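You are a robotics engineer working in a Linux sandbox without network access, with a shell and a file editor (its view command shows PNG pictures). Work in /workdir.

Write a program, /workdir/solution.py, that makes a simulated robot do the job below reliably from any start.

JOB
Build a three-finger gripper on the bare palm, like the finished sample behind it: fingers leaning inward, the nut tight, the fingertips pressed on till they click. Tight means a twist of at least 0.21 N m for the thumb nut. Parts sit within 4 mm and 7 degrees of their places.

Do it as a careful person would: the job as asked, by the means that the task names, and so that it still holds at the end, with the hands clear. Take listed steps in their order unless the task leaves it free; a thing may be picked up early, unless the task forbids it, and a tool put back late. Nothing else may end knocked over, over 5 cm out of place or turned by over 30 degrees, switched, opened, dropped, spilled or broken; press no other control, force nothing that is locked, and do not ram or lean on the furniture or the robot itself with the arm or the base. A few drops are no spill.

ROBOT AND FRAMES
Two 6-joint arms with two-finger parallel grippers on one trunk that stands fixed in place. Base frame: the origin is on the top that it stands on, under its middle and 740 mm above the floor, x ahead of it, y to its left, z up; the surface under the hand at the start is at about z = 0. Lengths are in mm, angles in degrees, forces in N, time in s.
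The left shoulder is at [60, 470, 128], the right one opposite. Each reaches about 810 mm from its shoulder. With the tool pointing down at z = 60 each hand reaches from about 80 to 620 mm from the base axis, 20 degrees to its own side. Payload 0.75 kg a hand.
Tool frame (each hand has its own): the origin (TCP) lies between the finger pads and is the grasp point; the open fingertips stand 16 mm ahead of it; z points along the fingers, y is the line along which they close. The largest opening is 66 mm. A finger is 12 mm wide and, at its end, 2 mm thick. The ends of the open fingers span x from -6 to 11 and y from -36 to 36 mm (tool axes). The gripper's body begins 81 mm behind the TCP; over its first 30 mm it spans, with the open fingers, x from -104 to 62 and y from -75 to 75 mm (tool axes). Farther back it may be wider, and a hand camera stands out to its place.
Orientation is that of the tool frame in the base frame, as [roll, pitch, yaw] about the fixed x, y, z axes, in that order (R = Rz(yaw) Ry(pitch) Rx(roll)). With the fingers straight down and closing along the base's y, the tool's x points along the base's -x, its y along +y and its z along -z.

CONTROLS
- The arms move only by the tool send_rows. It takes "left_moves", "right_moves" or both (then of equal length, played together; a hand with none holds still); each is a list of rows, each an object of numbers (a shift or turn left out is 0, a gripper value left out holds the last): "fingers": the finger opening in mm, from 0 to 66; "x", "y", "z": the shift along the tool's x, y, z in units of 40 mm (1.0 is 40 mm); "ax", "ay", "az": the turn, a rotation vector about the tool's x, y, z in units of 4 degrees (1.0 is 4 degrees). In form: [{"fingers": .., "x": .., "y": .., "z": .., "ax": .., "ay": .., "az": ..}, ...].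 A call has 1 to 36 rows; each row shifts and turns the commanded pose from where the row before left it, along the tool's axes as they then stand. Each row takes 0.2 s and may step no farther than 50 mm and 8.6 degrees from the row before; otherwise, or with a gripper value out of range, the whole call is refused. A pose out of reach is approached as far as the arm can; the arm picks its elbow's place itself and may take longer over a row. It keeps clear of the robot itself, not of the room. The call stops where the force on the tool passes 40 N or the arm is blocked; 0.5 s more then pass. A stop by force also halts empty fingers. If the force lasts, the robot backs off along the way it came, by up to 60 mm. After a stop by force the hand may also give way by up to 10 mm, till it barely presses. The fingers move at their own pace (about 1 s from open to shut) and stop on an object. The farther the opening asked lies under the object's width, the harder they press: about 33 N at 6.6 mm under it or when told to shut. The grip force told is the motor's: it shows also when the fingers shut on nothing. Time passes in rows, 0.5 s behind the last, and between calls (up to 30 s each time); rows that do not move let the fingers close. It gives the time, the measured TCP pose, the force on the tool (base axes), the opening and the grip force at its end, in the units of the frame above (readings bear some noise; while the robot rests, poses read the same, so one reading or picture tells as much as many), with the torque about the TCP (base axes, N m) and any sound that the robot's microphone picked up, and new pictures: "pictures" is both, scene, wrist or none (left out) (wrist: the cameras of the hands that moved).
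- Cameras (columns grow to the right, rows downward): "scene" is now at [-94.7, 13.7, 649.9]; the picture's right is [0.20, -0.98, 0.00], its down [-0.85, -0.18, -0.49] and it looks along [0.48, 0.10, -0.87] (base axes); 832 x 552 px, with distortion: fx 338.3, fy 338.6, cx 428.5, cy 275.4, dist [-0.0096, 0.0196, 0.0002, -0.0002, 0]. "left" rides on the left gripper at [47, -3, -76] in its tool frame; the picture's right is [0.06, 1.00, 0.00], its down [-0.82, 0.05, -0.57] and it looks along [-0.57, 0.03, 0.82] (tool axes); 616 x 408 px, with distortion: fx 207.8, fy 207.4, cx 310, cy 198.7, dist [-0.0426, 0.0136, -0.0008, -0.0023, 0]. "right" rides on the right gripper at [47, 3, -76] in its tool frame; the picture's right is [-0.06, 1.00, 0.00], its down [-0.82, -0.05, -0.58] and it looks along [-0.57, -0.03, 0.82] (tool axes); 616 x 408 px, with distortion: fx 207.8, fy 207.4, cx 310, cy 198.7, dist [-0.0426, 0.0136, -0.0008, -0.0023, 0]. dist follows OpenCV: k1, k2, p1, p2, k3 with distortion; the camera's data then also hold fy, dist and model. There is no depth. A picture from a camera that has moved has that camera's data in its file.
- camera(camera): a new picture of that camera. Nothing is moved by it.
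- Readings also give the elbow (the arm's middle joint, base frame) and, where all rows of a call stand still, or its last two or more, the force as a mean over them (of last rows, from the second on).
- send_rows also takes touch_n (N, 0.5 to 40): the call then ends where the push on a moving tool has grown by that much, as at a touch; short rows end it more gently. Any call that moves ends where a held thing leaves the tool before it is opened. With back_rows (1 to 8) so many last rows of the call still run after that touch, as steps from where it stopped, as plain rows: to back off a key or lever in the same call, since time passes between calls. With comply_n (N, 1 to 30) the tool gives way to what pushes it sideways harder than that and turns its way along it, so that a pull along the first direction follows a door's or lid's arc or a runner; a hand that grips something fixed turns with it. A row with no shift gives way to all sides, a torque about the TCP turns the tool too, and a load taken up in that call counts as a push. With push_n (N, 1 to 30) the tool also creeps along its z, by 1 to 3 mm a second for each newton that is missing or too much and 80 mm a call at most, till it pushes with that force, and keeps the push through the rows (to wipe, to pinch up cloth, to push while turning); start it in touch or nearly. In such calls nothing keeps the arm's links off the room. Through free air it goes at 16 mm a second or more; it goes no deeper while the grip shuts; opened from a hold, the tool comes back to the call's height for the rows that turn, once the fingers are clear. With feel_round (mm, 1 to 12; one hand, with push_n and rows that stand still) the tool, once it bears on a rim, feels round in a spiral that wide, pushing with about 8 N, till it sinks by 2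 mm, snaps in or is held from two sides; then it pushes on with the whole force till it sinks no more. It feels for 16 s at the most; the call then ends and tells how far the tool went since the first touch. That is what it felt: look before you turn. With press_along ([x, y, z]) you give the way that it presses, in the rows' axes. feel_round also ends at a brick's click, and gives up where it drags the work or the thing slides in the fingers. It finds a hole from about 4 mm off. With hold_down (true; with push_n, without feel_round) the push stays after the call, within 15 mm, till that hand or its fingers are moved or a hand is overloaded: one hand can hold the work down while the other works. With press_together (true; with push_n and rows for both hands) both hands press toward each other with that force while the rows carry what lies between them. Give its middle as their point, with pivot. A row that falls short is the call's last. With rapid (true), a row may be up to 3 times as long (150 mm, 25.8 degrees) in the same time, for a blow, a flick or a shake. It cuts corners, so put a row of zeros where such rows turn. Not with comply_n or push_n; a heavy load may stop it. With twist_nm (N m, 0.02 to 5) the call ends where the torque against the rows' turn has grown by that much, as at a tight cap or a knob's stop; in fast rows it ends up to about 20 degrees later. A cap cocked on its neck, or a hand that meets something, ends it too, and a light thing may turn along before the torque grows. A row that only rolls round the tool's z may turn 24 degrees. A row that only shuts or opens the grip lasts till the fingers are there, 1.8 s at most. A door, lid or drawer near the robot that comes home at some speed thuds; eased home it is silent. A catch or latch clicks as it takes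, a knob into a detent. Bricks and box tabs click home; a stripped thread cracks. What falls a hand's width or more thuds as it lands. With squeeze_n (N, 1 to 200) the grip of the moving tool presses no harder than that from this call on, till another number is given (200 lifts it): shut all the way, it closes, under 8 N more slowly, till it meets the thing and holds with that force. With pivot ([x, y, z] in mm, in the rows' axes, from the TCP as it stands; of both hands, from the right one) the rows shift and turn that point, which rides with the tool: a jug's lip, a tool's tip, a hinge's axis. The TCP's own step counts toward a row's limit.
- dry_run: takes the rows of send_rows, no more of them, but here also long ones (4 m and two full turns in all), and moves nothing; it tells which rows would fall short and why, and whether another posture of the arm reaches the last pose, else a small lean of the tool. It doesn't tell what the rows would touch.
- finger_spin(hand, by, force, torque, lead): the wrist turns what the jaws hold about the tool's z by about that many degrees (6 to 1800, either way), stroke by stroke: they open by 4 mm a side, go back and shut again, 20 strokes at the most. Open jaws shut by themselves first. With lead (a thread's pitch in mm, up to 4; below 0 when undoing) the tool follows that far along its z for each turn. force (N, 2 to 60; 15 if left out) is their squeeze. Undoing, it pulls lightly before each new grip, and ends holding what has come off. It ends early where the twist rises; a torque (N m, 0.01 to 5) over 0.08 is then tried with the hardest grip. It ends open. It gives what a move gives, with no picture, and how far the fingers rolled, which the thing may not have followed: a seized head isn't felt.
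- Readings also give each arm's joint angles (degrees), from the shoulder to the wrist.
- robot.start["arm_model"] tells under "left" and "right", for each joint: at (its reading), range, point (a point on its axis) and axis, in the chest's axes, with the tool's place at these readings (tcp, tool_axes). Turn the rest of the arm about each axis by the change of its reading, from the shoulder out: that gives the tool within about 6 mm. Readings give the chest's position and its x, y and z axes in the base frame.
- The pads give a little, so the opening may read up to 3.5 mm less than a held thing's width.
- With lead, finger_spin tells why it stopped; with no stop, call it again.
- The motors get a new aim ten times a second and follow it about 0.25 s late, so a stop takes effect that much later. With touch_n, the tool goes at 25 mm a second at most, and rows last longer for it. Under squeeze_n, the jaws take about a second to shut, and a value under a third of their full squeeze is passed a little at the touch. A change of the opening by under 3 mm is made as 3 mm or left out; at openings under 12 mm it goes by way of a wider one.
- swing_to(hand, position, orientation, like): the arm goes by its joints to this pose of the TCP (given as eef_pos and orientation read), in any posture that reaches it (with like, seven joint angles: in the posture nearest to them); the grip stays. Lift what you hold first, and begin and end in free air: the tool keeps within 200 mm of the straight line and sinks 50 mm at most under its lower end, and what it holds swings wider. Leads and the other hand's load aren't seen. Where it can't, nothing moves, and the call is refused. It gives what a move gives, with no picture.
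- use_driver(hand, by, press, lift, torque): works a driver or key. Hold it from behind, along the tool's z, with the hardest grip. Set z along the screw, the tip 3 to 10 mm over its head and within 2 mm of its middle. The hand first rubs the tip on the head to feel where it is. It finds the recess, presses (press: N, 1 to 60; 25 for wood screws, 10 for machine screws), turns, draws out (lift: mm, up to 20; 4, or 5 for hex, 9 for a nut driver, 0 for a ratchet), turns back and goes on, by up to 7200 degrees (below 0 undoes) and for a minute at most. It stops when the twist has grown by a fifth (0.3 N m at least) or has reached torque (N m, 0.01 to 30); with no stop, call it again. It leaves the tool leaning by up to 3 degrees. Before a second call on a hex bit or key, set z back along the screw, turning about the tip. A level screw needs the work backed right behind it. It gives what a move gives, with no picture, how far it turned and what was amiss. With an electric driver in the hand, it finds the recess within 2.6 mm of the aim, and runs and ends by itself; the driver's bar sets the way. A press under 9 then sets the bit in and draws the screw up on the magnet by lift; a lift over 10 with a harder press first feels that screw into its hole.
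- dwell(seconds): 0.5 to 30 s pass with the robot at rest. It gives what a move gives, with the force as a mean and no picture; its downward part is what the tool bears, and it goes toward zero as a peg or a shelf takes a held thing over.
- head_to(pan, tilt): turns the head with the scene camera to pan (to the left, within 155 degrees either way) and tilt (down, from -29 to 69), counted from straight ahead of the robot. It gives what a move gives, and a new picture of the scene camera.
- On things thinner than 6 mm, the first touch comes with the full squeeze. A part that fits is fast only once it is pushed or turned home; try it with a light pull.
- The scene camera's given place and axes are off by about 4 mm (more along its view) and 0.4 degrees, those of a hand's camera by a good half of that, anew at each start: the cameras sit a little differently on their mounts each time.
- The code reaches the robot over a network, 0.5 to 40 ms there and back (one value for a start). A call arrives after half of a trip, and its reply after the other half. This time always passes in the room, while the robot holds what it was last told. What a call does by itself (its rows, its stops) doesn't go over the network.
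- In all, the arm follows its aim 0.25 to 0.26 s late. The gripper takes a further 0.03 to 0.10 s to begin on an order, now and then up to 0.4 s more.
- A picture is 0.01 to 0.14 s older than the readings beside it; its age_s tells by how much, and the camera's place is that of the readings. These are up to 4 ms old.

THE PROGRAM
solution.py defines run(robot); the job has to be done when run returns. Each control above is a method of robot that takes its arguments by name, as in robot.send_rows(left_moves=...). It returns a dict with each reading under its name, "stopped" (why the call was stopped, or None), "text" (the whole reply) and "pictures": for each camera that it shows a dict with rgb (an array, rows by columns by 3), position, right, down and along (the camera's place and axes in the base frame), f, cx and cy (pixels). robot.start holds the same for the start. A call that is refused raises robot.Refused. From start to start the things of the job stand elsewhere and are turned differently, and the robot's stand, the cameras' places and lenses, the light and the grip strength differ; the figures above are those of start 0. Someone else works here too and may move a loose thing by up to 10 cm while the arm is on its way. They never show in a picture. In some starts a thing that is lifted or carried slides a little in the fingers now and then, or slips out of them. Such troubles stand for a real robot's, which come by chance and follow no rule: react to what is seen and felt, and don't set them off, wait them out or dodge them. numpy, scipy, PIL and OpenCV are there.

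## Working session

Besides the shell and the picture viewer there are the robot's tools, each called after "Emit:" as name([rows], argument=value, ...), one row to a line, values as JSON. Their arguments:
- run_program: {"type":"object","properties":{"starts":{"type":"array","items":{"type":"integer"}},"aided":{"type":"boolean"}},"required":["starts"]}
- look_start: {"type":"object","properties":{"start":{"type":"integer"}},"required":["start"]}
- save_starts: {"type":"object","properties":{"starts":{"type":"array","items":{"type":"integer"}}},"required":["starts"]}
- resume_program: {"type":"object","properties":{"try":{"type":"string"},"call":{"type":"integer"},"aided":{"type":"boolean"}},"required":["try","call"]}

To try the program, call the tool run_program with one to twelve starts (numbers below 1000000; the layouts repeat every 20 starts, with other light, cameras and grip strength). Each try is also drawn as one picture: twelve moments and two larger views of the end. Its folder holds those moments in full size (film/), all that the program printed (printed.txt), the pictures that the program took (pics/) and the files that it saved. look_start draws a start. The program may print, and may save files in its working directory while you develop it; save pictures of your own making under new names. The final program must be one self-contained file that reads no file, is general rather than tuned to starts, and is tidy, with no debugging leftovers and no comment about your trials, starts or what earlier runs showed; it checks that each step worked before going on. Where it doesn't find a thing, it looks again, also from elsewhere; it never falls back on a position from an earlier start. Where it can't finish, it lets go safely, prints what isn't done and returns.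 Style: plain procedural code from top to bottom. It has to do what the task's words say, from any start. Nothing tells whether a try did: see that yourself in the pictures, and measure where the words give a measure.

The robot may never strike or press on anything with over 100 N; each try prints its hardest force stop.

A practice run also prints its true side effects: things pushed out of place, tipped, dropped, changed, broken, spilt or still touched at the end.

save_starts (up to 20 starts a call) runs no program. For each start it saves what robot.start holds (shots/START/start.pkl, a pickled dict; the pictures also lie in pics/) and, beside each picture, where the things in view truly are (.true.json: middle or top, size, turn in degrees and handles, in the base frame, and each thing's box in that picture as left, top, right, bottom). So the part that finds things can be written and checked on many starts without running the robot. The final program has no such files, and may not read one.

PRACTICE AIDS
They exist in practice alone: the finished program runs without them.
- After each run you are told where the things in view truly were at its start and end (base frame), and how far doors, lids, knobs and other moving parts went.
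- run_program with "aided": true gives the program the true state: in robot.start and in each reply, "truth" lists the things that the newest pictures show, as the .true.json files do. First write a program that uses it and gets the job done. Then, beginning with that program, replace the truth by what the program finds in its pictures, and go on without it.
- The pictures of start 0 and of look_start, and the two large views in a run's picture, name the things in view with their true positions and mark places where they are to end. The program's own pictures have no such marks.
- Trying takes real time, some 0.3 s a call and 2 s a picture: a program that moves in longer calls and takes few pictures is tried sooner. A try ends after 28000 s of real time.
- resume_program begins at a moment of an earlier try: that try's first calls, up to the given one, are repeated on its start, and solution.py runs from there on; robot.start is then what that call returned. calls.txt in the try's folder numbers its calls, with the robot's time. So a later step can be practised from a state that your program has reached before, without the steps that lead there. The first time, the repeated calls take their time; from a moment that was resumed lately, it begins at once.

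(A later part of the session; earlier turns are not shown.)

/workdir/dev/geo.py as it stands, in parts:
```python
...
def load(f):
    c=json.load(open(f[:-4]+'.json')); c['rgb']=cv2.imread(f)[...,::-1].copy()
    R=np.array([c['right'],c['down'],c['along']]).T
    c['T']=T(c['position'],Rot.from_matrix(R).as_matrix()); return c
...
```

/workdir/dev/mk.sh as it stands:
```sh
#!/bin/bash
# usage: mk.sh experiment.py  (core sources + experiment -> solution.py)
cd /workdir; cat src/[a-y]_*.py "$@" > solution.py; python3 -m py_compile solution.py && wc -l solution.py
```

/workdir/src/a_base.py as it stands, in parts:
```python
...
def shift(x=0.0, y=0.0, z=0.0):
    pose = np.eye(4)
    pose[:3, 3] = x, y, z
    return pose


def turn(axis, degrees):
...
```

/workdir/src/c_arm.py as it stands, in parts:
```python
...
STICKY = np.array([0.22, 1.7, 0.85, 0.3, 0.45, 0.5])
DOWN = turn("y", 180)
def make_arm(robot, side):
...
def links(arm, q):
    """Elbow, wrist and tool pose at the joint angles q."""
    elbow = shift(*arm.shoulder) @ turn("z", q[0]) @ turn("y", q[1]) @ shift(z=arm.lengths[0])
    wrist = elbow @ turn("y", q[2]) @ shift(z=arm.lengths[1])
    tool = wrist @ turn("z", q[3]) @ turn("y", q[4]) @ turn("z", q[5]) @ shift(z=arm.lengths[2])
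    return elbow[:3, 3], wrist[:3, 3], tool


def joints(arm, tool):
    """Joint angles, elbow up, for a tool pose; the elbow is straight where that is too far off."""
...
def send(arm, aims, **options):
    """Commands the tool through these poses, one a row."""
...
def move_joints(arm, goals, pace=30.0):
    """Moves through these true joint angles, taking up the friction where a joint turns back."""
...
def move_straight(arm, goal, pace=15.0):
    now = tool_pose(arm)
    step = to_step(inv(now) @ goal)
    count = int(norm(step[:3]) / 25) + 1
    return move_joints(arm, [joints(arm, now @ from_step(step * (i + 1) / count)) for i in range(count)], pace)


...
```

View /workdir/start0/pics/000_scene.png

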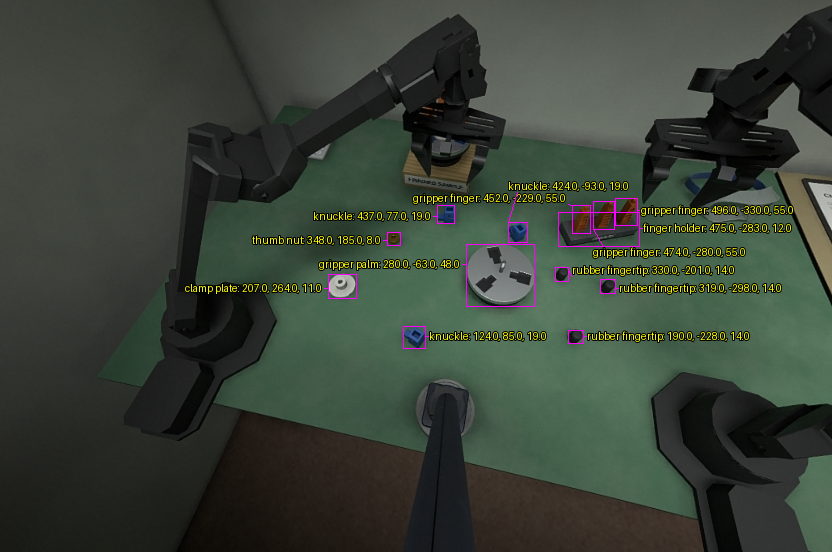

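```bash
cd /workdir; ls runs/003_start0/pics runs/004_start0/pics runs/005_start6/pics runs/007_start12/pics| grep -v json | tr '\n' ' '; cat dev/mont.py dev/fitgeo.py; python3 - <<'E'
import json
for s in range(20):
    t=json.load(open(f'shots/{s}/pics/000_scene.true.json'))['things']
    d={}
    for x in t: d.setdefault(x['name'].split()[-1],[]).append(tuple(int(v) for v in x['centre'][:2])+(int(x['yaw']),))
    print(s,d)
E
```

```text
runs/003_start0/pics: 000_left.png 000_right.png 000_scene.png 002_scene.png 004_right.png 006_right.png 008_right.png 011_right.png 013_right.png 015_right.png 018_right.png 021_right.png 024_right.png 027_right.png 029_right.png 032_right.png 035_right.png 040_left.png 045_left.png 050_left.png 055_left.png 059_left.png 064_left.png  runs/004_start0/pics: 000_left.png 000_right.png 000_scene.png 006_right.png 011_right.png 015_right.png 020_right.png 025_right.png 030_right.png 035_right.png 040_right.png 044_right.png 049_right.png 057_left.png 062_left.png 067_left.png  runs/005_start6/pics: 000_left.png 000_right.png 000_scene.png 006_right.png 011_right.png 016_right.png 021_right.png 026_right.png 028_right.png 030_right.png 032_right.png 035_right.png 037_right.png 043_left.png 045_left.png 048_left.png 050_left.png 052_left.png 054_left.png  runs/007_start12/pics: 000_left.png 000_right.png 000_scene.png 003_scene.png 137_left.png import sys,cv2,numpy as np
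def mont(files,out,cols=2,scale=1,gamma=0.75,crop=None,label=True):
    ims=[]
    for f in files:
        im=cv2.imread(f) if isinstance(f,str) else f
        if crop: im=im[crop[1]:crop[3],crop[0]:crop[2]]
        im=(255*(im/255.)**gamma).astype(np.uint8)
        if scale!=1: im=cv2.resize(im,None,fx=scale,fy=scale,interpolation=cv2.INTER_CUBIC if scale>1 else cv2.INTER_AREA)
        if label and isinstance(f,str): cv2.putText(im,f.split('/')[-1][:-4],(3,12),0,0.4,(0,255,255),1)
        ims.append(im)
    h=max(i.shape[0] for i in ims);w=max(i.shape[1] for i in ims)
    ims=[cv2.copyMakeBorder(i,0,h-i.shape[0],0,w-i.shape[1],0) for i in ims]
    while len(ims)%cols: ims.append(np.zeros_like(ims[0]))
    cv2.imwrite(out,np.vstack([np.hstack(ims[i:i+cols]) for i in range(0,len(ims),cols)]))
if __name__=='__main__':
    import argparse
    p=argparse.ArgumentParser();p.add_argument('files',nargs='+');p.add_argument('-o',default='/tmp/a.png');p.add_argument('-c',type=int,default=2);p.add_argument('-s',type=float,default=1);p.add_argument('-g',type=float,default=0.75);p.add_argument('--crop',type=int,nargs=4)
    a=p.parse_args();mont(a.files,a.o,a.c,a.s,a.g,a.crop)
from geo import *
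def jawmask(c):
    # rough mask of the open jaws
    if 'jm' not in c:
        m=np.zeros(c['rgb'].shape[:2],np.uint8)
        left=c['side']=='left'
        a,b=((241,148),(383,156)) if left else ((236,163),(376,155))
        cv2.fillPoly(m,[np.array([(a[0]+5,a[1]-5),(a[0]+8,a[1]+16),(170,408),(0,408),(0,170 if left else 215),(110,180 if left else 205)]),
                        np.array([(b[0]-5,b[1]-5),(b[0]-8,b[1]+16),(440,408),(616,408),(616,210 if left else 183),(500,198 if left else 183)])],1)
        c['jm']=m
    return c['jm']
def visible(c,M,E,S):
    eye=inv(M)[:3,3]; u,n=uvn(c,M,E); h,w=c['rgb'].shape[:2]
    ok=~hidden(E[:,:3],eye,S)&(u[:,0]>4)&(u[:,0]<w-5)&(u[:,1]>4)&(u[:,1]<h-5)
    ui=np.clip(np.round(u).astype(int),0,[w-1,h-1])
    return ok&(jawmask(c)[ui[:,1],ui[:,0]]==0)
def coarse(c,M,model,par,R=22):
    E,S=model(par,inv(M)[:3,3]); E=E[visible(c,M,E,S)]; u,n=uvn(c,M,E)
    im=cv2.GaussianBlur(c['rgb'].astype(np.float32),(0,0),1.2)
    gx=cv2.Sobel(im,-1,1,0)/8;gy=cv2.Sobel(im,-1,0,1)/8; jm=jawmask(c); gx[jm>0]=0;gy[jm>0]=0
    best=[]
    h,w=jm.shape
    for dx in range(-R,R+1):
        for dy in range(-R,R+1):
            q=np.clip(np.round(u+[dx,dy]).astype(int),0,[w-1,h-1])
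            g=np.linalg.norm(gx[q[:,1],q[:,0]]*n[:,:1]+gy[q[:,1],q[:,0]]*n[:,1:],axis=1)
            best.append((np.minimum(g,12).sum(),dx,dy))
    _,dx,dy=max(best); m=u.mean(0)
    a,b=rays(c,[m,m+[dx,dy]]);a/=np.linalg.norm(a);b/=np.linalg.norm(b)
    return T(R=Rot.from_rotvec(np.cross(a,b)).as_matrix())@M
def bundle(cams,Ms,model,par,free,Ls=(5,4,3,2,1.5,1.5),prior=(8,8,8,3,3,3)):
    Ms=[coarse(c,M,model,par) for c,M in zip(cams,Ms)]; M0=list(Ms); par=dict(par)
    for it,L in enumerate(Ls):
        fr=free if it>=2 else []
        obs=[]
        for c,M in zip(cams,Ms):
            E,S=model(par,inv(M)[:3,3]); ok=visible(c,M,E,S); u,n=uvn(c,M,E[ok]); off,g=search(c,u,n,L)
            k=g>8; idx=np.where(ok)[0][k]; obs.append((idx,(u+off[:,None]*n)[k],n[k]))
        def res(x):
            p=dict(par); p.update(zip(fr,x[:len(fr)])); out=[]
            for i,(c,M) in enumerate(zip(cams,Ms)):
                Mi=M@ex(x[len(fr)+6*i:][:6]); E=model(p,inv(Mi)[:3,3],False)[0][obs[i][0]]
                out.append(((project(c,ap(Mi,E[:,:3]))-obs[i][1])*obs[i][2]).sum(1)); out.append(0.3*lg(inv(M0[i])@Mi)/prior)
            out.append([0.05*(p[k]-par[k]) for k in fr])
            return np.concatenate(out)
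        s=least_squares(res,np.r_[[par[k] for k in fr],np.zeros(6*len(cams))],loss='cauchy',f_scale=max(0.3,L/6),max_nfev=12)
        par.update(zip(fr,s.x[:len(fr)])); Ms=[M@ex(s.x[len(fr)+6*i:][:6]) for i,M in enumerate(Ms)]
    print('med res',np.median(abs(s.fun)).round(3),{k:round(float(v),2) for k,v in par.items()})
    return par,Ms
def ld(f):
    c=load('../runs/'+f+'.png'); c['side']='left' if 'left' in f else 'right'; return c
def draw(cams,Ms,model,par,out,scale=4,cols=3,pad=10):
    import mont
    ims=[]
    for c,M in zip(cams,Ms):
        E,S=model(par,inv(M)[:3,3]); u,n=uvn(c,M,E[visible(c,M,E,S)]); ims.append(show(c,[(u,(0,0,255))],scale,pad))
    mont.mont(ims,out,cols,1,1)
0 {'palm': [(280, -63, -68)], 'plate': [(207, 264, 74)], 'knuckle': [(124, 85, -113), (424, -93, -142), (437, 77, -81)], 'finger': [(452, -229, -67), (474, -280, -67), (496, -330, -67)], 'nut': [(348, 185, -125)], 'fingertip': [(330, -201, -76), (319, -298, 113), (190, -228, -124)], 'holder': [(475, -283, -67)]}
1 {'palm': [(241, -92, 120)], 'plate': [(455, -58, -71)], 'knuckle': [(344, 163, -106), (433, 30, 96), (91, 102, 15)], 'finger': [(334, -241, -69), (354, -293, -69), (373, -344, -69)], 'nut': [(396, 144, -7)], 'fingertip': [(176, -236, -77), (196, -346, -103), (133, -321, -84)], 'holder': [(355, -296, -69)], 'calculator': [(640, 440, -91)]}
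2 {'palm': [(269, -64, -94)], 'plate': [(436, 101, 141)], 'knuckle': [(429, 182, -47), (388, 9, -123), (268, 321, -96)], 'finger': [(489, -68, -87), (492, -123, -87), (495, -178, -87)], 'nut': [(329, 127, -44)], 'fingertip': [(134, -132, 37), (201, -240, 15), (137, -274, -90)], 'holder': [(492, -127, -87)]}
3 {'palm': [(278, -44, 151)], 'plate': [(305, 119, -151)], 'knuckle': [(432, 97, 28), (444, 19, 25), (341, 335, -72)], 'finger': [(390, -191, -76), (403, -245, -76), (416, -298, -76)], 'nut': [(213, 122, 84)], 'fingertip': [(142, -103, -67), (274, -207, -107), (104, -301, -65)], 'holder': [(404, -248, -76)]}
4 {'palm': [(162, -58, -171)], 'plate': [(387, -45, 26)], 'knuckle': [(298, -136, -172), (118, 220, 83), (357, 229, -2)], 'finger': [(363, -229, -112), (342, -280, -112), (321, -331, -112)], 'nut': [(264, 116, -85)], 'fingertip': [(32, -103, -10), (100, -181, -1), (90, -241, -127)], 'holder': [(341, -283, -112)]}
5 {'palm': [(349, -89, -71)], 'plate': [(391, 120, 6)], 'knuckle': [(432, 230, -119), (245, 48, 120), (496, 237, 135)], 'finger': [(378, -247, -88), (381, -302, -88), (383, -356, -88)], 'nut': [(465, 160, -75)], 'fingertip': [(156, -156, -112), (147, -215, 132), (154, -301, -78)], 'holder': [(381, -305, -88)]}
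6 {'palm': [(166, -17, -69)], 'plate': [(-103, 290, 152)], 'knuckle': [(38, -176, -122), (323, -38, -147), (315, 277, -138)], 'finger': [(318, -156, 70), (285, -258, -118), (260, -307, -118)], 'nut': [(81, 227, -161)], 'fingertip': [(31, -104, -125), (105, -136, 121), (76, -255, -35)], 'holder': [(284, -261, -118)]}
7 {'palm': [(159, 70, -92)], 'plate': [(258, -69, 177)], 'knuckle': [(155, 206, -42), (86, -64, -140), (20, 108, -56)], 'finger': [(280, -178, -73), (296, -231, -73), (312, -283, -73)], 'nut': [(311, 275, -27)], 'fingertip': [(96, -172, -90), (194, -201, 102), (175, -284, -106)], 'holder': [(297, -234, -73)]}
8 {'palm': [(260, 52, 80)], 'plate': [(298, 186, -4)], 'knuckle': [(193, 181, 75), (237, -83, -100), (215, 330, -88)], 'finger': [(422, -73, -87), (424, -127, -87), (427, -182, -87)], 'nut': [(281, 322, -98)], 'fingertip': [(269, -161, -110), (323, -198, -56), (112, -166, -81)], 'holder': [(424, -131, -87)]}
9 {'palm': [(262, -126, -122)], 'plate': [(154, 42, 28)], 'knuckle': [(281, 72, -24), (134, 166, -142), (341, 223, -121)], 'finger': [(303, -279, -78), (315, -333, -78), (326, -387, -78)], 'nut': [(323, 165, -8)], 'fingertip': [(119, -144, 158), (220, -324, -76), (137, -284, -85)], 'holder': [(315, -336, -78)], 'calculator': [(590, 440, -91)], 'goggles': [(590, -640, -77)]}
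10 {'palm': [(279, -46, -45)], 'plate': [(229, 285, 28)], 'knuckle': [(404, -187, 82), (445, 59, -100), (283, 124, 26)], 'finger': [(347, -292, -89), (348, -346, -89), (348, -401, -89)], 'nut': [(452, 240, 39)], 'fingertip': [(206, -264, 174), (147, -322, -43), (269, -314, -151)], 'holder': [(348, -350, -89)]}
11 {'palm': [(342, -79, -110)], 'plate': [(190, -24, 31)], 'knuckle': [(465, 77, 17), (187, 133, 57), (372, 176, 145)], 'finger': [(365, -244, -101), (354, -298, -101), (343, -352, -101)], 'nut': [(248, 94, 92)], 'fingertip': [(192, -237, -66), (144, -217, -58), (231, -357, -79)], 'holder': [(353, -302, -101)]}
12 {'palm': [(275, -131, -61)], 'plate': [(143, 47, 1)], 'knuckle': [(82, 150, -108), (398, 172, 24), (333, -3, 171)], 'finger': [(398, -298, -112), (377, -349, -112), (357, -400, -112)], 'nut': [(304, 261, 90)], 'fingertip': [(261, -277, -64), (140, -272, -116), (180, -335, -78)], 'calculator': [(590, 440, -91)], 'holder': [(376, -353, -112)]}
13 {'palm': [(362, -106, 160)], 'plate': [(49, 162, 72)], 'knuckle': [(184, -120, -140), (295, 117, 112), (170, 188, 14)], 'finger': [(315, -247, -73), (331, -300, -73), (348, -352, -73)], 'nut': [(371, 186, -89)], 'fingertip': [(233, -227, -77), (127, -293, -89), (232, -290, 0)], 'holder': [(332, -303, -73)]}
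14 {'palm': [(293, 17, -66)], 'plate': [(253, 284, -88)], 'knuckle': [(1, 185, -78), (355, 431, -145), (167, 34, -100)], 'finger': [(320, -153, -88), (323, -208, -88), (325, -263, -88)], 'nut': [(347, 226, -86)], 'fingertip': [(202, -104, -95), (248, -172, -21), (108, -151, -152)], 'holder': [(323, -212, -88)], 'goggles': [(590, -490, -77)]}
15 {'palm': [(296, -31, 37)], 'plate': [(62, 98, -130)], 'knuckle': [(245, 304, 127), (144, 96, -16), (302, 297, 72)], 'finger': [(347, -202, -52), (381, -245, -52), (415, -288, -52)], 'nut': [(283, 204, 62)], 'fingertip': [(123, -78, -82), (274, -175, -84), (182, -204, 95)], 'holder': [(383, -248, -52)]}
16 {'palm': [(333, -5, -103)], 'plate': [(438, 190, 42)], 'knuckle': [(430, 287, -157), (497, 362, 39), (321, 258, -164)], 'finger': [(391, -148, -62), (417, -196, -62), (443, -245, -62)], 'nut': [(261, 151, 144)], 'fingertip': [(222, -161, -55), (303, -190, -61), (225, -280, -112)], 'holder': [(419, -199, -62)]}
17 {'palm': [(269, -121, -65)], 'plate': [(294, 171, -63)], 'knuckle': [(256, 61, -59), (421, -6, -144), (195, 20, -115)], 'finger': [(393, -257, -94), (390, -312, -94), (386, -367, -94)], 'nut': [(332, 36, -25)], 'fingertip': [(323, -243, -65), (316, -292, -91), (95, -325, -72)], 'holder': [(389, -316, -94)], 'calculator': [(590, 440, -91)]}
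18 {'palm': [(296, 60, -80)], 'plate': [(343, 275, 115)], 'knuckle': [(117, 217, 175), (301, 361, -38), (161, 61, 71)], 'finger': [(399, -83, -88), (400, -138, -88), (402, -193, -88)], 'nut': [(379, 421, -52)], 'fingertip': [(319, -72, -124), (328, -177, -109), (273, -63, -62)], 'holder': [(400, -142, -88)]}
19 {'palm': [(357, 111, -87)], 'plate': [(351, 313, 38)], 'knuckle': [(127, 258, 140), (445, 268, -67), (217, 116, 95)], 'finger': [(349, -76, -62), (375, -125, -62), (400, -174, -62)], 'nut': [(278, 414, -7)], 'fingertip': [(209, -33, -72), (192, -118, -42), (276, -213, -105)], 'holder': [(376, -128, -62)]}
```

```bash
cd /workdir; python3 dev/mont.py runs/004_start0/pics/{006,015,025,035,044,049}_right.png runs/004_start0/pics/{057,067}_left.png runs/007_start12/pics/137_left.png -o /tmp/a.png -c 3 -s 0.9; python3 dev/mont.py runs/007_start12/pics/003_scene.png -o /tmp/b.png -c 1 -s 1.5
```

```text
(no output)
```

View /tmp/a.png

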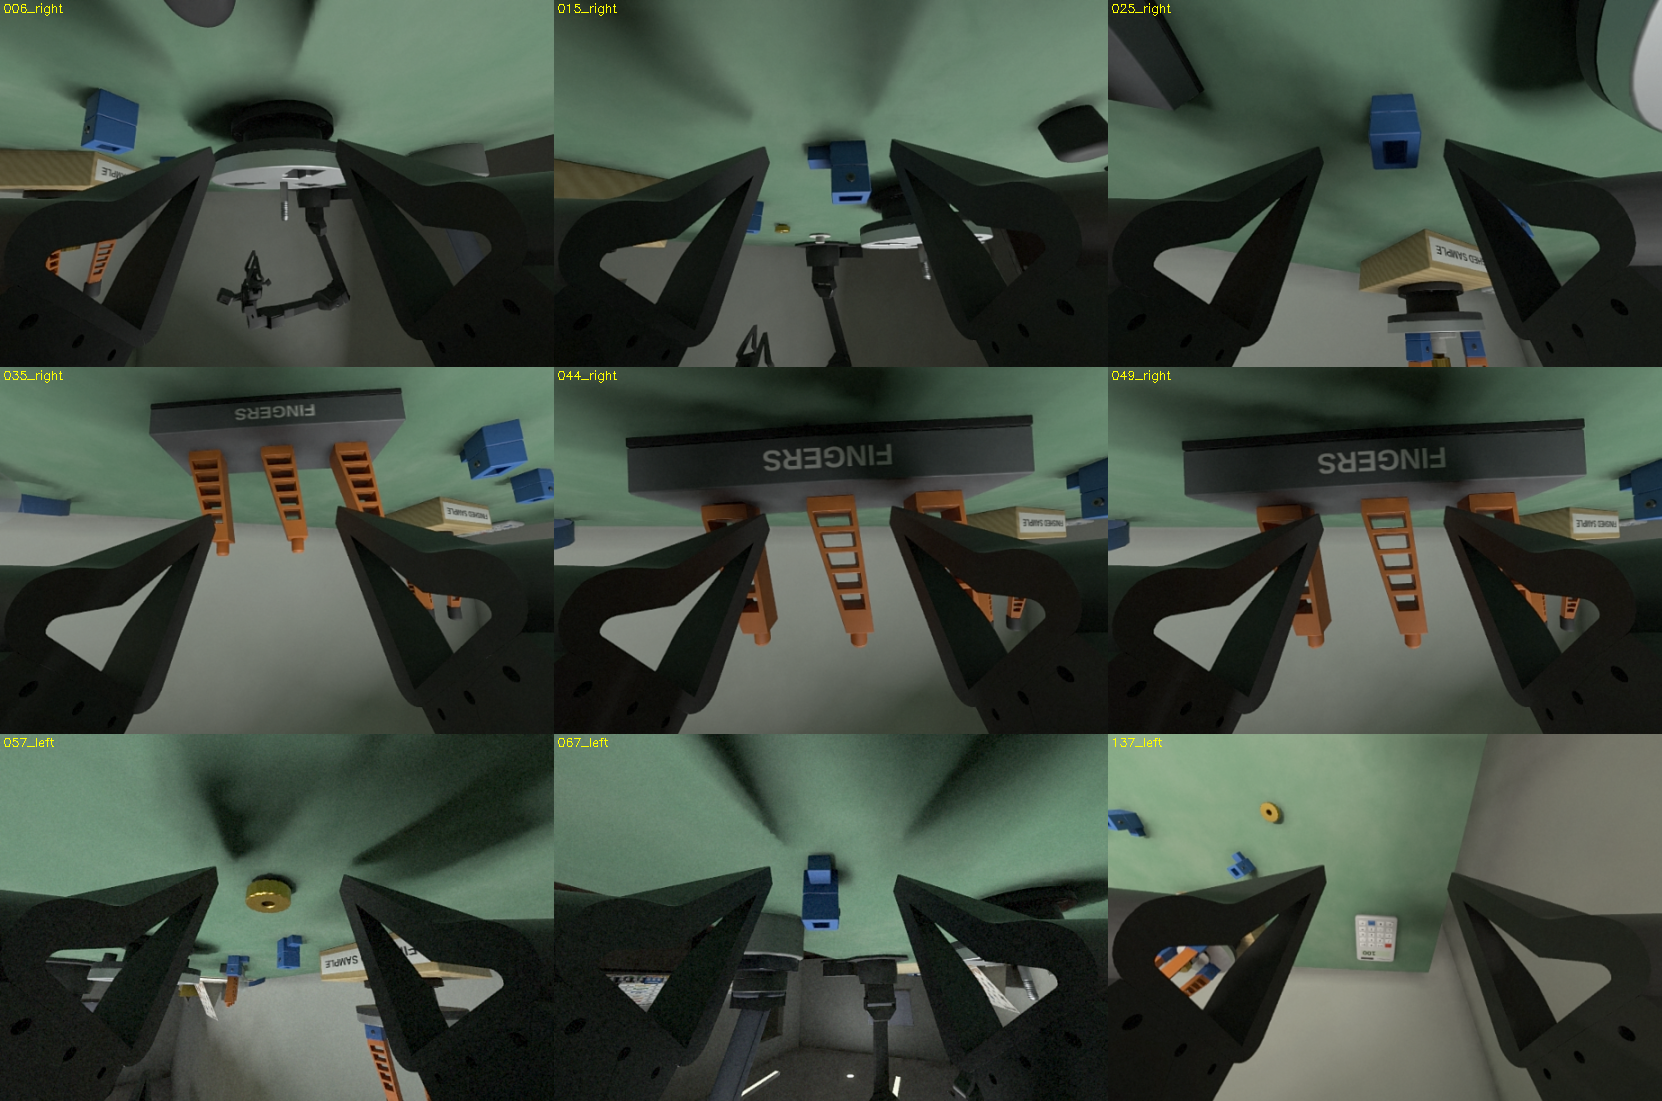

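View /tmp/b.png

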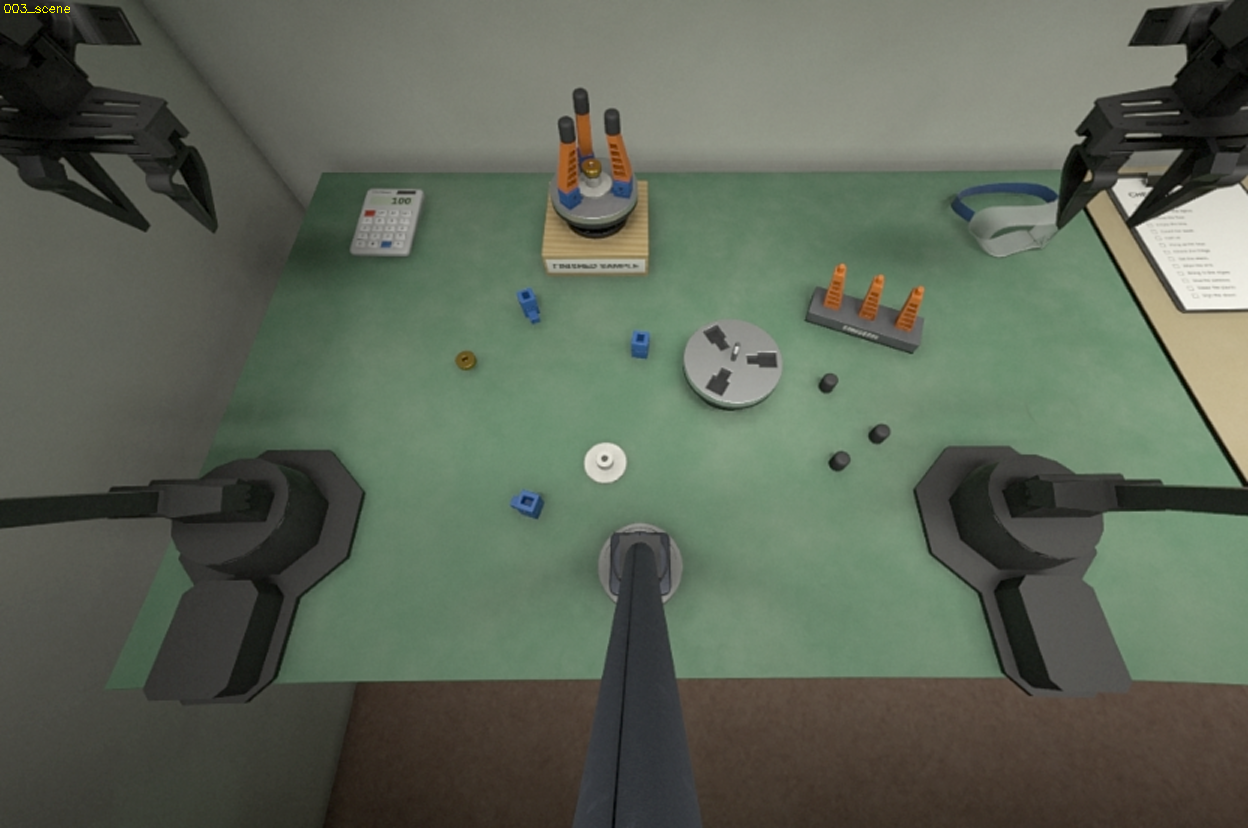

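```bash
cd /workdir; cat > dev/x_ident.py <<'E'
def run(robot):
    import pickle
    arms={s:make_arm(robot,s) for s in ('left','right')}
    for s,a in arms.items():
        move_joints(a,[joints(a,shift(310,a.shoulder[1],280)@DOWN)])
    rng=np.random.default_rng(0)
    log=[]
    for s,G in (('left',shift(280,0,170)@turn('z',-60)@DOWN),('right',shift(200,-200,150)@turn('z',20)@DOWN)):
        a=arms[s]
        move_joints(a,[joints(a,shift(z=40)@G)]); move_straight(a,G)
        q0=joints(a,G); rec=[]
        def go(d,rows=1):
            q1=joints(a,a.aim)
            r=send(a,[links(a,q1+(q0+d-q1)*(i+1)/rows)[2] for i in range(rows)])
            rec.append((r['clock'],d,a.q-q0,a.force,r[s+'_moment'],r[s+'_joint angles'],rows))
        go(np.zeros(6))
        for k in list(range(1,8))+list(range(6,-8,-1))+list(range(-6,1)):
            go(STICKY*k/5)
        for k in range(40):
            go(STICKY*rng.uniform(-1,1,6),1+k%2)
        go(STICKY*1.5,2)
        for k in range(6): go(STICKY*1.5,4)
        log.append((s,q0,rec,a.shoulder,a.lengths))
        move_joints(a,[joints(a,shift(310,a.shoulder[1],280)@DOWN)])
    pickle.dump(log,open('log.pkl','wb'))
E
dev/mk.sh dev/x_ident.py
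```

```text
333 solution.py
```

Emit:
run_program(starts=[12,3])

```text
start 12: the program ran to its end; ended at 150 s after 160 calls; force stops 0; side effects: none; picture: runs/008_start12/film.png
truly, at the start (base frame, mm): gripper palm middle [275.0, -131.0, 48.0], turned -61.0 degrees; clamp plate middle [143.0, 47.0, 11.0], turned 1.0 degrees; knuckle middle [82.0, 150.0, 19.0], turned -108.0 degrees; gripper finger middle [398.0, -298.0, 55.0], turned -112.0 degrees; knuckle middle [398.0, 172.0, 19.0], turned 24.0 degrees; gripper finger middle [377.0, -349.0, 55.0], turned -112.0 degrees; knuckle middle [333.0, -3.0, 19.0], turned 171.0 degrees; gripper finger middle [357.0, -400.0, 55.0], turned -112.0 degrees; thumb nut middle [304.0, 261.0, 8.0], turned 90.0 degrees; rubber fingertip middle [261.0, -277.0, 14.0], turned -64.0 degrees; rubber fingertip middle [140.0, -272.0, 14.0], turned -116.0 degrees; rubber fingertip middle [180.0, -335.0, 14.0], turned -78.0 degrees; calculator middle [590.0, 440.0, 10.0], turned -91.0 degrees; finger holder middle [376.0, -353.0, 12.0], turned -112.0 degrees
truly, at the end (base frame, mm): gripper palm middle [275.0, -131.0, 48.0], turned -61.0 degrees; clamp plate middle [143.0, 47.0, 11.0], turned 1.0 degrees; knuckle middle [82.0, 150.0, 19.0], turned -108.0 degrees; gripper finger middle [398.0, -298.0, 55.0], turned -112.0 degrees; knuckle middle [398.0, 172.0, 19.0], turned 24.0 degrees; gripper finger middle [377.0, -349.0, 55.0], turned -112.0 degrees; knuckle middle [333.0, -3.0, 19.0], turned 171.0 degrees; gripper finger middle [357.0, -400.0, 55.0], turned -112.0 degrees; thumb nut middle [304.0, 261.0, 8.0], turned 90.0 degrees; rubber fingertip middle [261.0, -277.0, 14.0], turned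 -64.0 degrees; rubber fingertip middle [140.0, -272.0, 14.0], turned -116.0 degrees; rubber fingertip middle [180.0, -335.0, 14.0], turned -78.0 degrees; finger holder middle [376.0, -353.0, 12.0], turned -112.0 degrees; safety goggles middle [590.0, -640.0, 37.0], turned -77.0 degrees; calculator middle [590.0, 440.0, 10.0], turned -91.0 degrees

start 3: the program ran to its end; ended at 155 s after 160 calls; force stops 0; side effects: none; picture: runs/008_start3/film.png
truly, at the start (base frame, mm): gripper palm middle [278.0, -44.0, 48.0], turned 151.0 degrees; clamp plate middle [305.0, 119.0, 11.0], turned -151.0 degrees; knuckle middle [432.0, 97.0, 19.0], turned 28.0 degrees; gripper finger middle [390.0, -191.0, 55.0], turned -76.0 degrees; knuckle middle [444.0, 19.0, 19.0], turned 25.0 degrees; gripper finger middle [403.0, -245.0, 55.0], turned -76.0 degrees; knuckle middle [341.0, 335.0, 19.0], turned -72.0 degrees; gripper finger middle [416.0, -298.0, 55.0], turned -76.0 degrees; thumb nut middle [213.0, 122.0, 8.0], turned 84.0 degrees; rubber fingertip middle [142.0, -103.0, 14.0], turned -67.0 degrees; rubber fingertip middle [274.0, -207.0, 14.0], turned -107.0 degrees; rubber fingertip middle [104.0, -301.0, 14.0], turned -65.0 degrees; finger holder middle [404.0, -248.0, 12.0], turned -76.0 degrees
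truly, at the end (base frame, mm): gripper palm middle [278.0, -44.0, 48.0], turned 151.0 degrees; clamp plate middle [305.0, 119.0, 11.0], turned -151.0 degrees; knuckle middle [432.0, 97.0, 19.0], turned 28.0 degrees; gripper finger middle [390.0, -191.0, 55.0], turned -76.0 degrees; knuckle middle [444.0, 19.0, 19.0], turned 25.0 degrees; gripper finger middle [403.0, -245.0, 55.0], turned -76.0 degrees; knuckle middle [341.0, 335.0, 19.0], turned -72.0 degrees; gripper finger middle [416.0, -298.0, 55.0], turned -76.0 degrees; thumb nut middle [213.0, 122.0, 8.0], turned 84.0 degrees; rubber fingertip middle [142.0, -103.0, 14.0], turned -67.0 degrees; rubber fingertip middle [274.0, -207.0, 14.0], turned -107.0 degrees; rubber fingertip middle [104.0, -301.0, 14.0], turned -65.0 degrees; safety goggles middle [590.0, -540.0, 37.0], turned -77.0 degrees; finger holder middle [404.0, -248.0, 12.0], turned -76.0 degrees; calculator middle [590.0, 540.0, 10.0], turned -91.0 degrees
```

```bash
ls /workdir/runs; python3 -c "import matplotlib; print(matplotlib.__version__)"
```

```text
002_start6
003_start0
004_start0
005_start6
006_start14
006_start3
006_start4
007_start12
008_start12
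008_start3Traceback (most recent call last):
  File "<string>", line 1, in <module>
    import matplotlib; print(matplotlib.__version__)
    ^^^^^^^^^^^^^^^^^
ModuleNotFoundError: No module named 'matplotlib'
```

```bash
cd /workdir; python3 - <<'E'
import pickle,numpy as np
np.set_printoptions(suppress=True,precision=2,linewidth=200)
log=pickle.load(open('runs/008_start12/log.pkl','rb'))
s,q0,rec,_,_=log[0]
print(s,q0)
for c,d,q,f,m,ja,rows in rec[:50]+rec[-7:]:
    print('%.1f'%c,rows,' | '.join('%5.2f %5.2f'%(a,b) for a,b in zip(d,q)))
E
```

```text
left [-64.94  46.07  38.27   0.    95.66  -4.94]
9.7 1  0.00 -0.05 |  0.00  1.83 |  0.00 -0.13 |  0.00  0.75 |  0.00  0.07 |  0.00 -0.07
10.5 1  0.04 -0.09 |  0.34  1.80 |  0.17 -0.32 |  0.06  0.81 |  0.09  0.70 |  0.10 -0.09
11.2 1  0.09 -0.09 |  0.68  1.77 |  0.34 -0.28 |  0.12  0.82 |  0.18  0.59 |  0.20 -0.10
11.9 1  0.13 -0.08 |  1.02  1.77 |  0.51 -0.18 |  0.18  0.81 |  0.27  0.59 |  0.30 -0.09
12.7 1  0.18 -0.07 |  1.36  1.78 |  0.68  0.15 |  0.24  1.09 |  0.36  0.48 |  0.40 -0.15
13.4 1  0.22  0.05 |  1.70  1.94 |  0.85  0.15 |  0.30  1.07 |  0.45  0.62 |  0.50 -0.03
14.1 1  0.26  0.05 |  2.04  2.20 |  1.02  0.75 |  0.36  1.22 |  0.54  0.56 |  0.60  0.29
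14.9 1  0.31  0.06 |  2.38  2.60 |  1.19  0.75 |  0.42  1.26 |  0.63  0.77 |  0.70  0.22
15.6 1  0.26  0.06 |  2.04  2.62 |  1.02  0.88 |  0.36  1.24 |  0.54  0.92 |  0.60  0.22
16.4 1  0.22  0.08 |  1.70  2.66 |  0.85  0.52 |  0.30  1.17 |  0.45  0.93 |  0.50  0.32
17.2 1  0.18  0.07 |  1.36  2.70 |  0.68  0.43 |  0.24  1.07 |  0.36  0.97 |  0.40  0.30
17.9 1  0.13  0.04 |  1.02  2.60 |  0.51  0.45 |  0.18  1.08 |  0.27  0.86 |  0.30  0.27
18.6 1  0.09  0.00 |  0.68  2.61 |  0.34  0.23 |  0.12  1.05 |  0.18  0.27 |  0.20  0.22
19.6 1  0.04  0.00 |  0.34  2.63 |  0.17 -0.01 |  0.06  0.97 |  0.09  0.18 |  0.10  0.20
20.3 1  0.00  0.00 |  0.00  2.63 |  0.00 -0.37 |  0.00  0.95 |  0.00  0.55 |  0.00 -0.19
21.1 1 -0.04 -0.13 | -0.34  2.11 | -0.17 -0.35 | -0.06  0.94 | -0.09  0.03 | -0.10 -0.24
21.9 1 -0.09 -0.23 | -0.68  2.12 | -0.34 -0.48 | -0.12  1.03 | -0.18  0.26 | -0.20 -0.32
22.6 1 -0.13 -0.35 | -1.02  1.87 | -0.51 -0.81 | -0.18  0.78 | -0.27  0.31 | -0.30 -0.37
23.3 1 -0.18 -0.38 | -1.36  1.57 | -0.68 -1.11 | -0.24  0.83 | -0.36  0.33 | -0.40 -0.80
24.1 1 -0.22 -0.38 | -1.70  0.81 | -0.85 -0.91 | -0.30  0.84 | -0.45 -0.22 | -0.50 -0.80
24.8 1 -0.26 -0.40 | -2.04  0.43 | -1.02 -1.00 | -0.36  0.58 | -0.54 -0.18 | -0.60 -0.74
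25.5 1 -0.31 -0.40 | -2.38 -0.06 | -1.19 -1.19 | -0.42  0.57 | -0.63 -0.40 | -0.70 -0.75
26.3 1 -0.26 -0.41 | -2.04 -0.15 | -1.02 -0.95 | -0.36  0.57 | -0.54 -0.55 | -0.60 -0.76
27.0 1 -0.22 -0.38 | -1.70 -0.17 | -0.85 -0.36 | -0.30  0.53 | -0.45 -0.72 | -0.50 -0.73
27.7 1 -0.18 -0.39 | -1.36 -0.09 | -0.68 -0.32 | -0.24  0.58 | -0.36 -0.34 | -0.40 -0.73
28.4 1 -0.13 -0.38 | -1.02 -0.11 | -0.51 -0.29 | -0.18  0.57 | -0.27 -0.25 | -0.30 -0.72
29.2 1 -0.09 -0.39 | -0.68 -0.14 | -0.34 -0.10 | -0.12  0.86 | -0.18 -0.28 | -0.20 -0.81
29.9 1 -0.04 -0.38 | -0.34 -0.21 | -0.17  0.10 | -0.06  0.86 | -0.09 -0.42 | -0.10 -0.30
30.6 1  0.00 -0.25 |  0.00  0.04 |  0.00 -0.03 |  0.00  0.81 |  0.00 -0.04 |  0.00 -0.17
31.4 1  0.06 -0.25 | -0.78 -0.08 | -0.78 -0.17 | -0.29  0.80 |  0.28  0.31 |  0.41  0.23
32.3 2  0.05 -0.21 |  0.78  0.63 |  0.07  0.24 |  0.26  0.92 |  0.28  0.02 | -0.50 -0.62
33.0 1  0.16 -0.12 | -1.59  0.61 |  0.39  0.23 | -0.19  0.88 |  0.33  0.54 |  0.04 -0.12
34.0 2 -0.09 -0.09 | -0.26  0.58 | -0.80 -0.18 | -0.23  0.84 |  0.15  0.37 |  0.15 -0.11
34.9 1  0.05 -0.06 | -0.40  0.58 |  0.85  1.21 |  0.29  0.85 |  0.17 -0.01 |  0.15 -0.07
35.8 2  0.08 -0.09 | -0.38  0.54 | -0.62  0.16 |  0.13  0.94 |  0.02 -0.01 | -0.19 -0.30
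36.9 1 -0.01 -0.05 |  1.32  1.26 |  0.74  1.48 | -0.09  0.88 |  0.06 -0.25 | -0.18 -0.26
37.8 2  0.04 -0.04 | -0.55  1.52 | -0.18  0.44 |  0.23  0.93 | -0.25 -0.07 |  0.12 -0.25
38.5 1 -0.18 -0.11 |  1.13  1.42 |  0.49  0.61 | -0.16  0.80 |  0.34  0.16 | -0.44 -0.32
39.5 2 -0.07 -0.22 | -1.19  1.38 | -0.08  0.21 |  0.18  0.96 | -0.24 -0.08 | -0.45 -0.73
40.2 1 -0.04 -0.24 | -1.03  1.35 | -0.70 -0.23 |  0.05  1.00 | -0.18 -0.02 |  0.17 -0.44
41.1 2 -0.13 -0.20 |  1.50  1.59 | -0.23 -0.18 | -0.24  0.67 |  0.12  0.15 |  0.43  0.07
41.9 1 -0.03 -0.24 |  1.55  1.75 | -0.00 -0.26 | -0.04  0.77 |  0.11  0.18 |  0.50  0.24
42.8 2  0.20 -0.14 | -0.14  1.72 |  0.44  0.23 | -0.00  0.73 |  0.03  0.11 |  0.29  0.23
43.5 1 -0.04 -0.16 |  0.80  1.68 |  0.36  0.47 |  0.26  1.05 | -0.35 -0.36 |  0.23  0.13
44.5 2  0.19  0.04 |  1.59  1.89 | -0.82 -0.77 |  0.22  0.97 |  0.43  0.57 |  0.46  0.25
45.2 1 -0.15  0.02 |  1.61  1.97 |  0.66  0.19 |  0.19  0.99 | -0.02  0.24 | -0.27 -0.17
46.1 2  0.13 -0.00 |  1.44  1.97 | -0.40 -0.30 |  0.02  0.86 | -0.05  0.11 |  0.43  0.19
46.9 1 -0.20 -0.12 |  0.79  2.01 |  0.19 -0.22 | -0.28  0.72 |  0.20  0.18 | -0.48 -0.34
47.8 2  0.11 -0.10 |  0.04  2.06 |  0.73  0.14 | -0.26  0.67 |  0.31  0.37 | -0.43 -0.33
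48.5 1 -0.07 -0.11 | -0.24  1.89 |  0.79  0.61 |  0.04  0.78 | -0.22 -0.12 | -0.26 -0.53
66.2 2  0.33  0.21 |  2.55  2.68 |  1.27  1.13 |  0.45  1.29 |  0.68  0.30 |  0.75  0.55
67.5 4  0.33  0.25 |  2.55  2.83 |  1.27  1.09 |  0.45  1.26 |  0.68  0.49 |  0.75  0.50
68.9 4  0.33  0.28 |  2.55  2.89 |  1.27  1.07 |  0.45  1.25 |  0.68  0.55 |  0.75  0.52
70.2 4  0.33  0.27 |  2.55  2.82 |  1.27  1.26 |  0.45  1.24 |  0.68  0.53 |  0.75  0.52
71.5 4  0.33  0.25 |  2.55  2.91 |  1.27  1.16 |  0.45  1.34 |  0.68  0.65 |  0.75  0.51
72.9 4  0.33  0.26 |  2.55  2.88 |  1.27  1.24 |  0.45  1.34 |  0.68  0.59 |  0.75  0.52
74.2 4  0.33  0.28 |  2.55  2.88 |  1.27  1.29 |  0.45  1.34 |  0.68  0.55 |  0.75  0.54
```

```bash
cd /workdir; cat > dev/plot.py <<'E'
import numpy as np,cv2
def plot(series,w=520,h=260,title=''):
    im=np.full((h,w,3),255,np.uint8)
    X=np.concatenate([s[0] for s in series]);Y=np.concatenate([s[1] for s in series])
    x0,x1,y0,y1=X.min(),X.max(),Y.min(),Y.max()
    f=lambda x,y:np.c_[10+(x-x0)/(x1-x0+1e-9)*(w-20),h-10-(y-y0)/(y1-y0+1e-9)*(h-30)]
    for (x,y),c in zip(series,[(200,0,0),(0,0,220),(0,150,0),(0,0,0),(200,0,200)]):
        p=np.round(f(np.array(x),np.array(y))*8).astype(np.int32)
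        cv2.polylines(im,[p],False,c,1,cv2.LINE_AA,3)
        for q in p: cv2.circle(im,tuple(int(v) for v in q),14,c,-1,cv2.LINE_AA,3)
    cv2.putText(im,'%s y %.2f..%.2f'%(title,y0,y1),(5,13),0,0.45,(0,0,0),1)
    return im
E
python3 - <<'E'
import pickle,numpy as np,sys,cv2
sys.path.insert(0,'dev')
from plot import plot
np.set_printoptions(suppress=True,precision=2,linewidth=200)
cols=[]
for f,k in (('runs/008_start12/log.pkl',0),('runs/008_start3/log.pkl',0),('runs/008_start3/log.pkl',1)):
    s,q0,rec,_,_=pickle.load(open(f,'rb'))[k]
    D=np.array([r[1] for r in rec]);Q=np.array([r[2] for r in rec]);JA=np.array([r[5] for r in rec])[:,[0,1,3,4,5,6]]
    print((JA-Q).std(0),(JA+Q).std(0))
    cols.append(np.vstack([plot([(np.arange(len(D)),D[:,j]),(np.arange(len(D)),Q[:,j])],600,190,f'{s} j{j}') for j in range(6)]))
cv2.imwrite('/tmp/a.png',np.hstack(cols))
E
```

```text
[0.36 0.05 0.09 0.41 0.07 0.72] [0.03 1.75 1.22 0.04 0.74 0.05]
[0.3  0.06 0.1  0.49 0.07 0.7 ] [0.03 1.59 1.47 0.04 0.83 0.04]
[0.04 0.04 0.05 0.04 0.05 0.05] [0.4  1.87 1.01 0.41 0.76 0.84]
```

View /tmp/a.png

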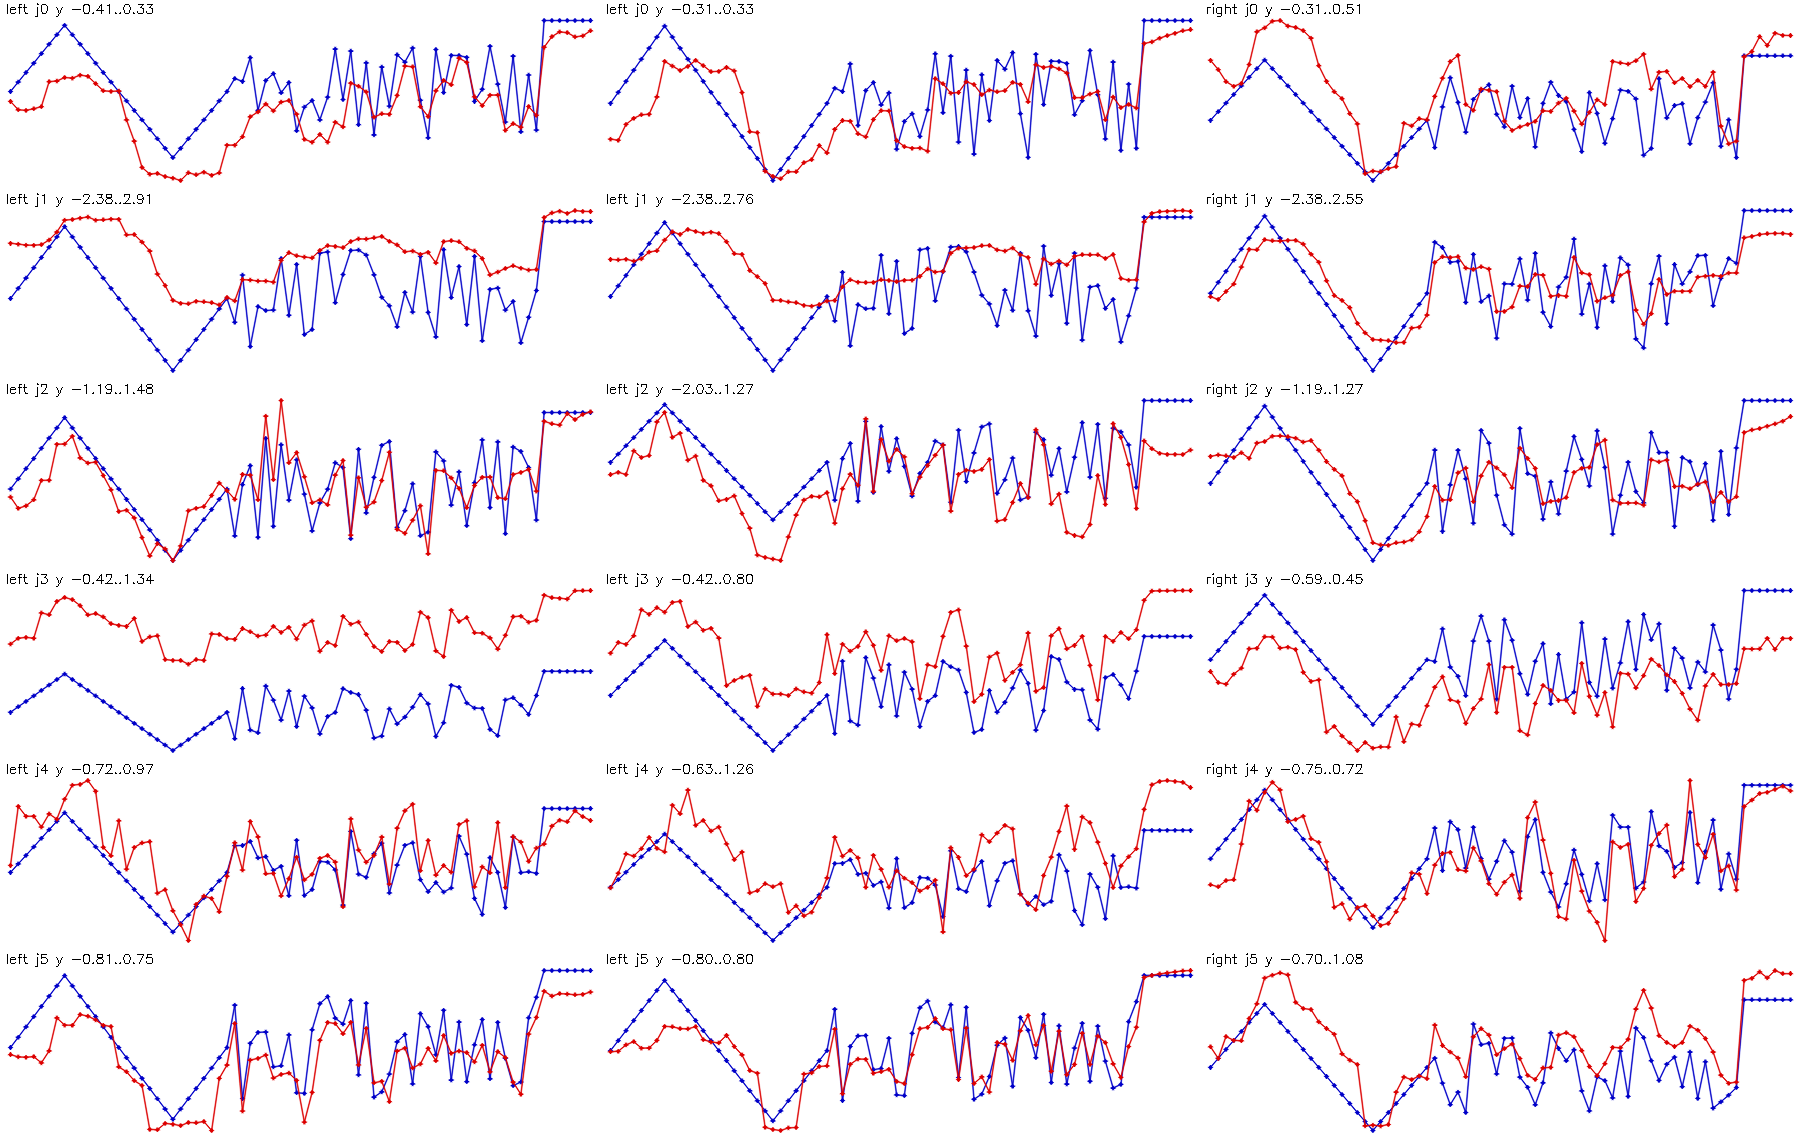

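```bash
cd /workdir; cat > dev/x_ident.py <<'E'
def run(robot):
    import pickle
    arms={s:make_arm(robot,s) for s in ('left','right')}
    for s,a in arms.items():
        move_joints(a,[joints(a,shift(310,a.shoulder[1],280)@DOWN)])
    log={}
    s='left';a=arms[s];G=shift(280,0,170)@turn('z',-60)@DOWN
    move_joints(a,[joints(a,shift(z=40)@G)]); move_straight(a,G)
    def go(tag,aims,**o):
        r=send(a,aims,**o); log.setdefault(tag,[]).append((r['clock'],a.aim,a.read,joints(a,a.aim),a.q))
    for k in range(12): go('zero',[a.aim])
    for k in range(14): go('tiny',[shift(x=0.02*(-1)**k)@a.aim])
    for k in range(14): go('small',[shift(x=0.3*(-1)**k)@a.aim])
    for k in range(14): go('one',[shift(x=1.0*(-1)**k)@a.aim])
    for k in range(14): go('five',[shift(x=5.0*(-1)**k)@a.aim])
    for k in range(14): go('five5',[shift(x=(i+1)*(-1)**k)@a.aim for i in range(5)])
    for k in range(14): go('fivestill',[shift(x=5.0*(-1)**k)@a.aim]*5)
    for k in range(14): go('z20',[shift(z=4*(i+1)*(-1)**k)@a.aim for i in range(5)])
    for k in range(30): go('ramp',[shift(x=0.25)@a.aim])
    pickle.dump(log,open('log.pkl','wb'))
E
dev/mk.sh dev/x_ident.py
```

```text
328 solution.py
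```

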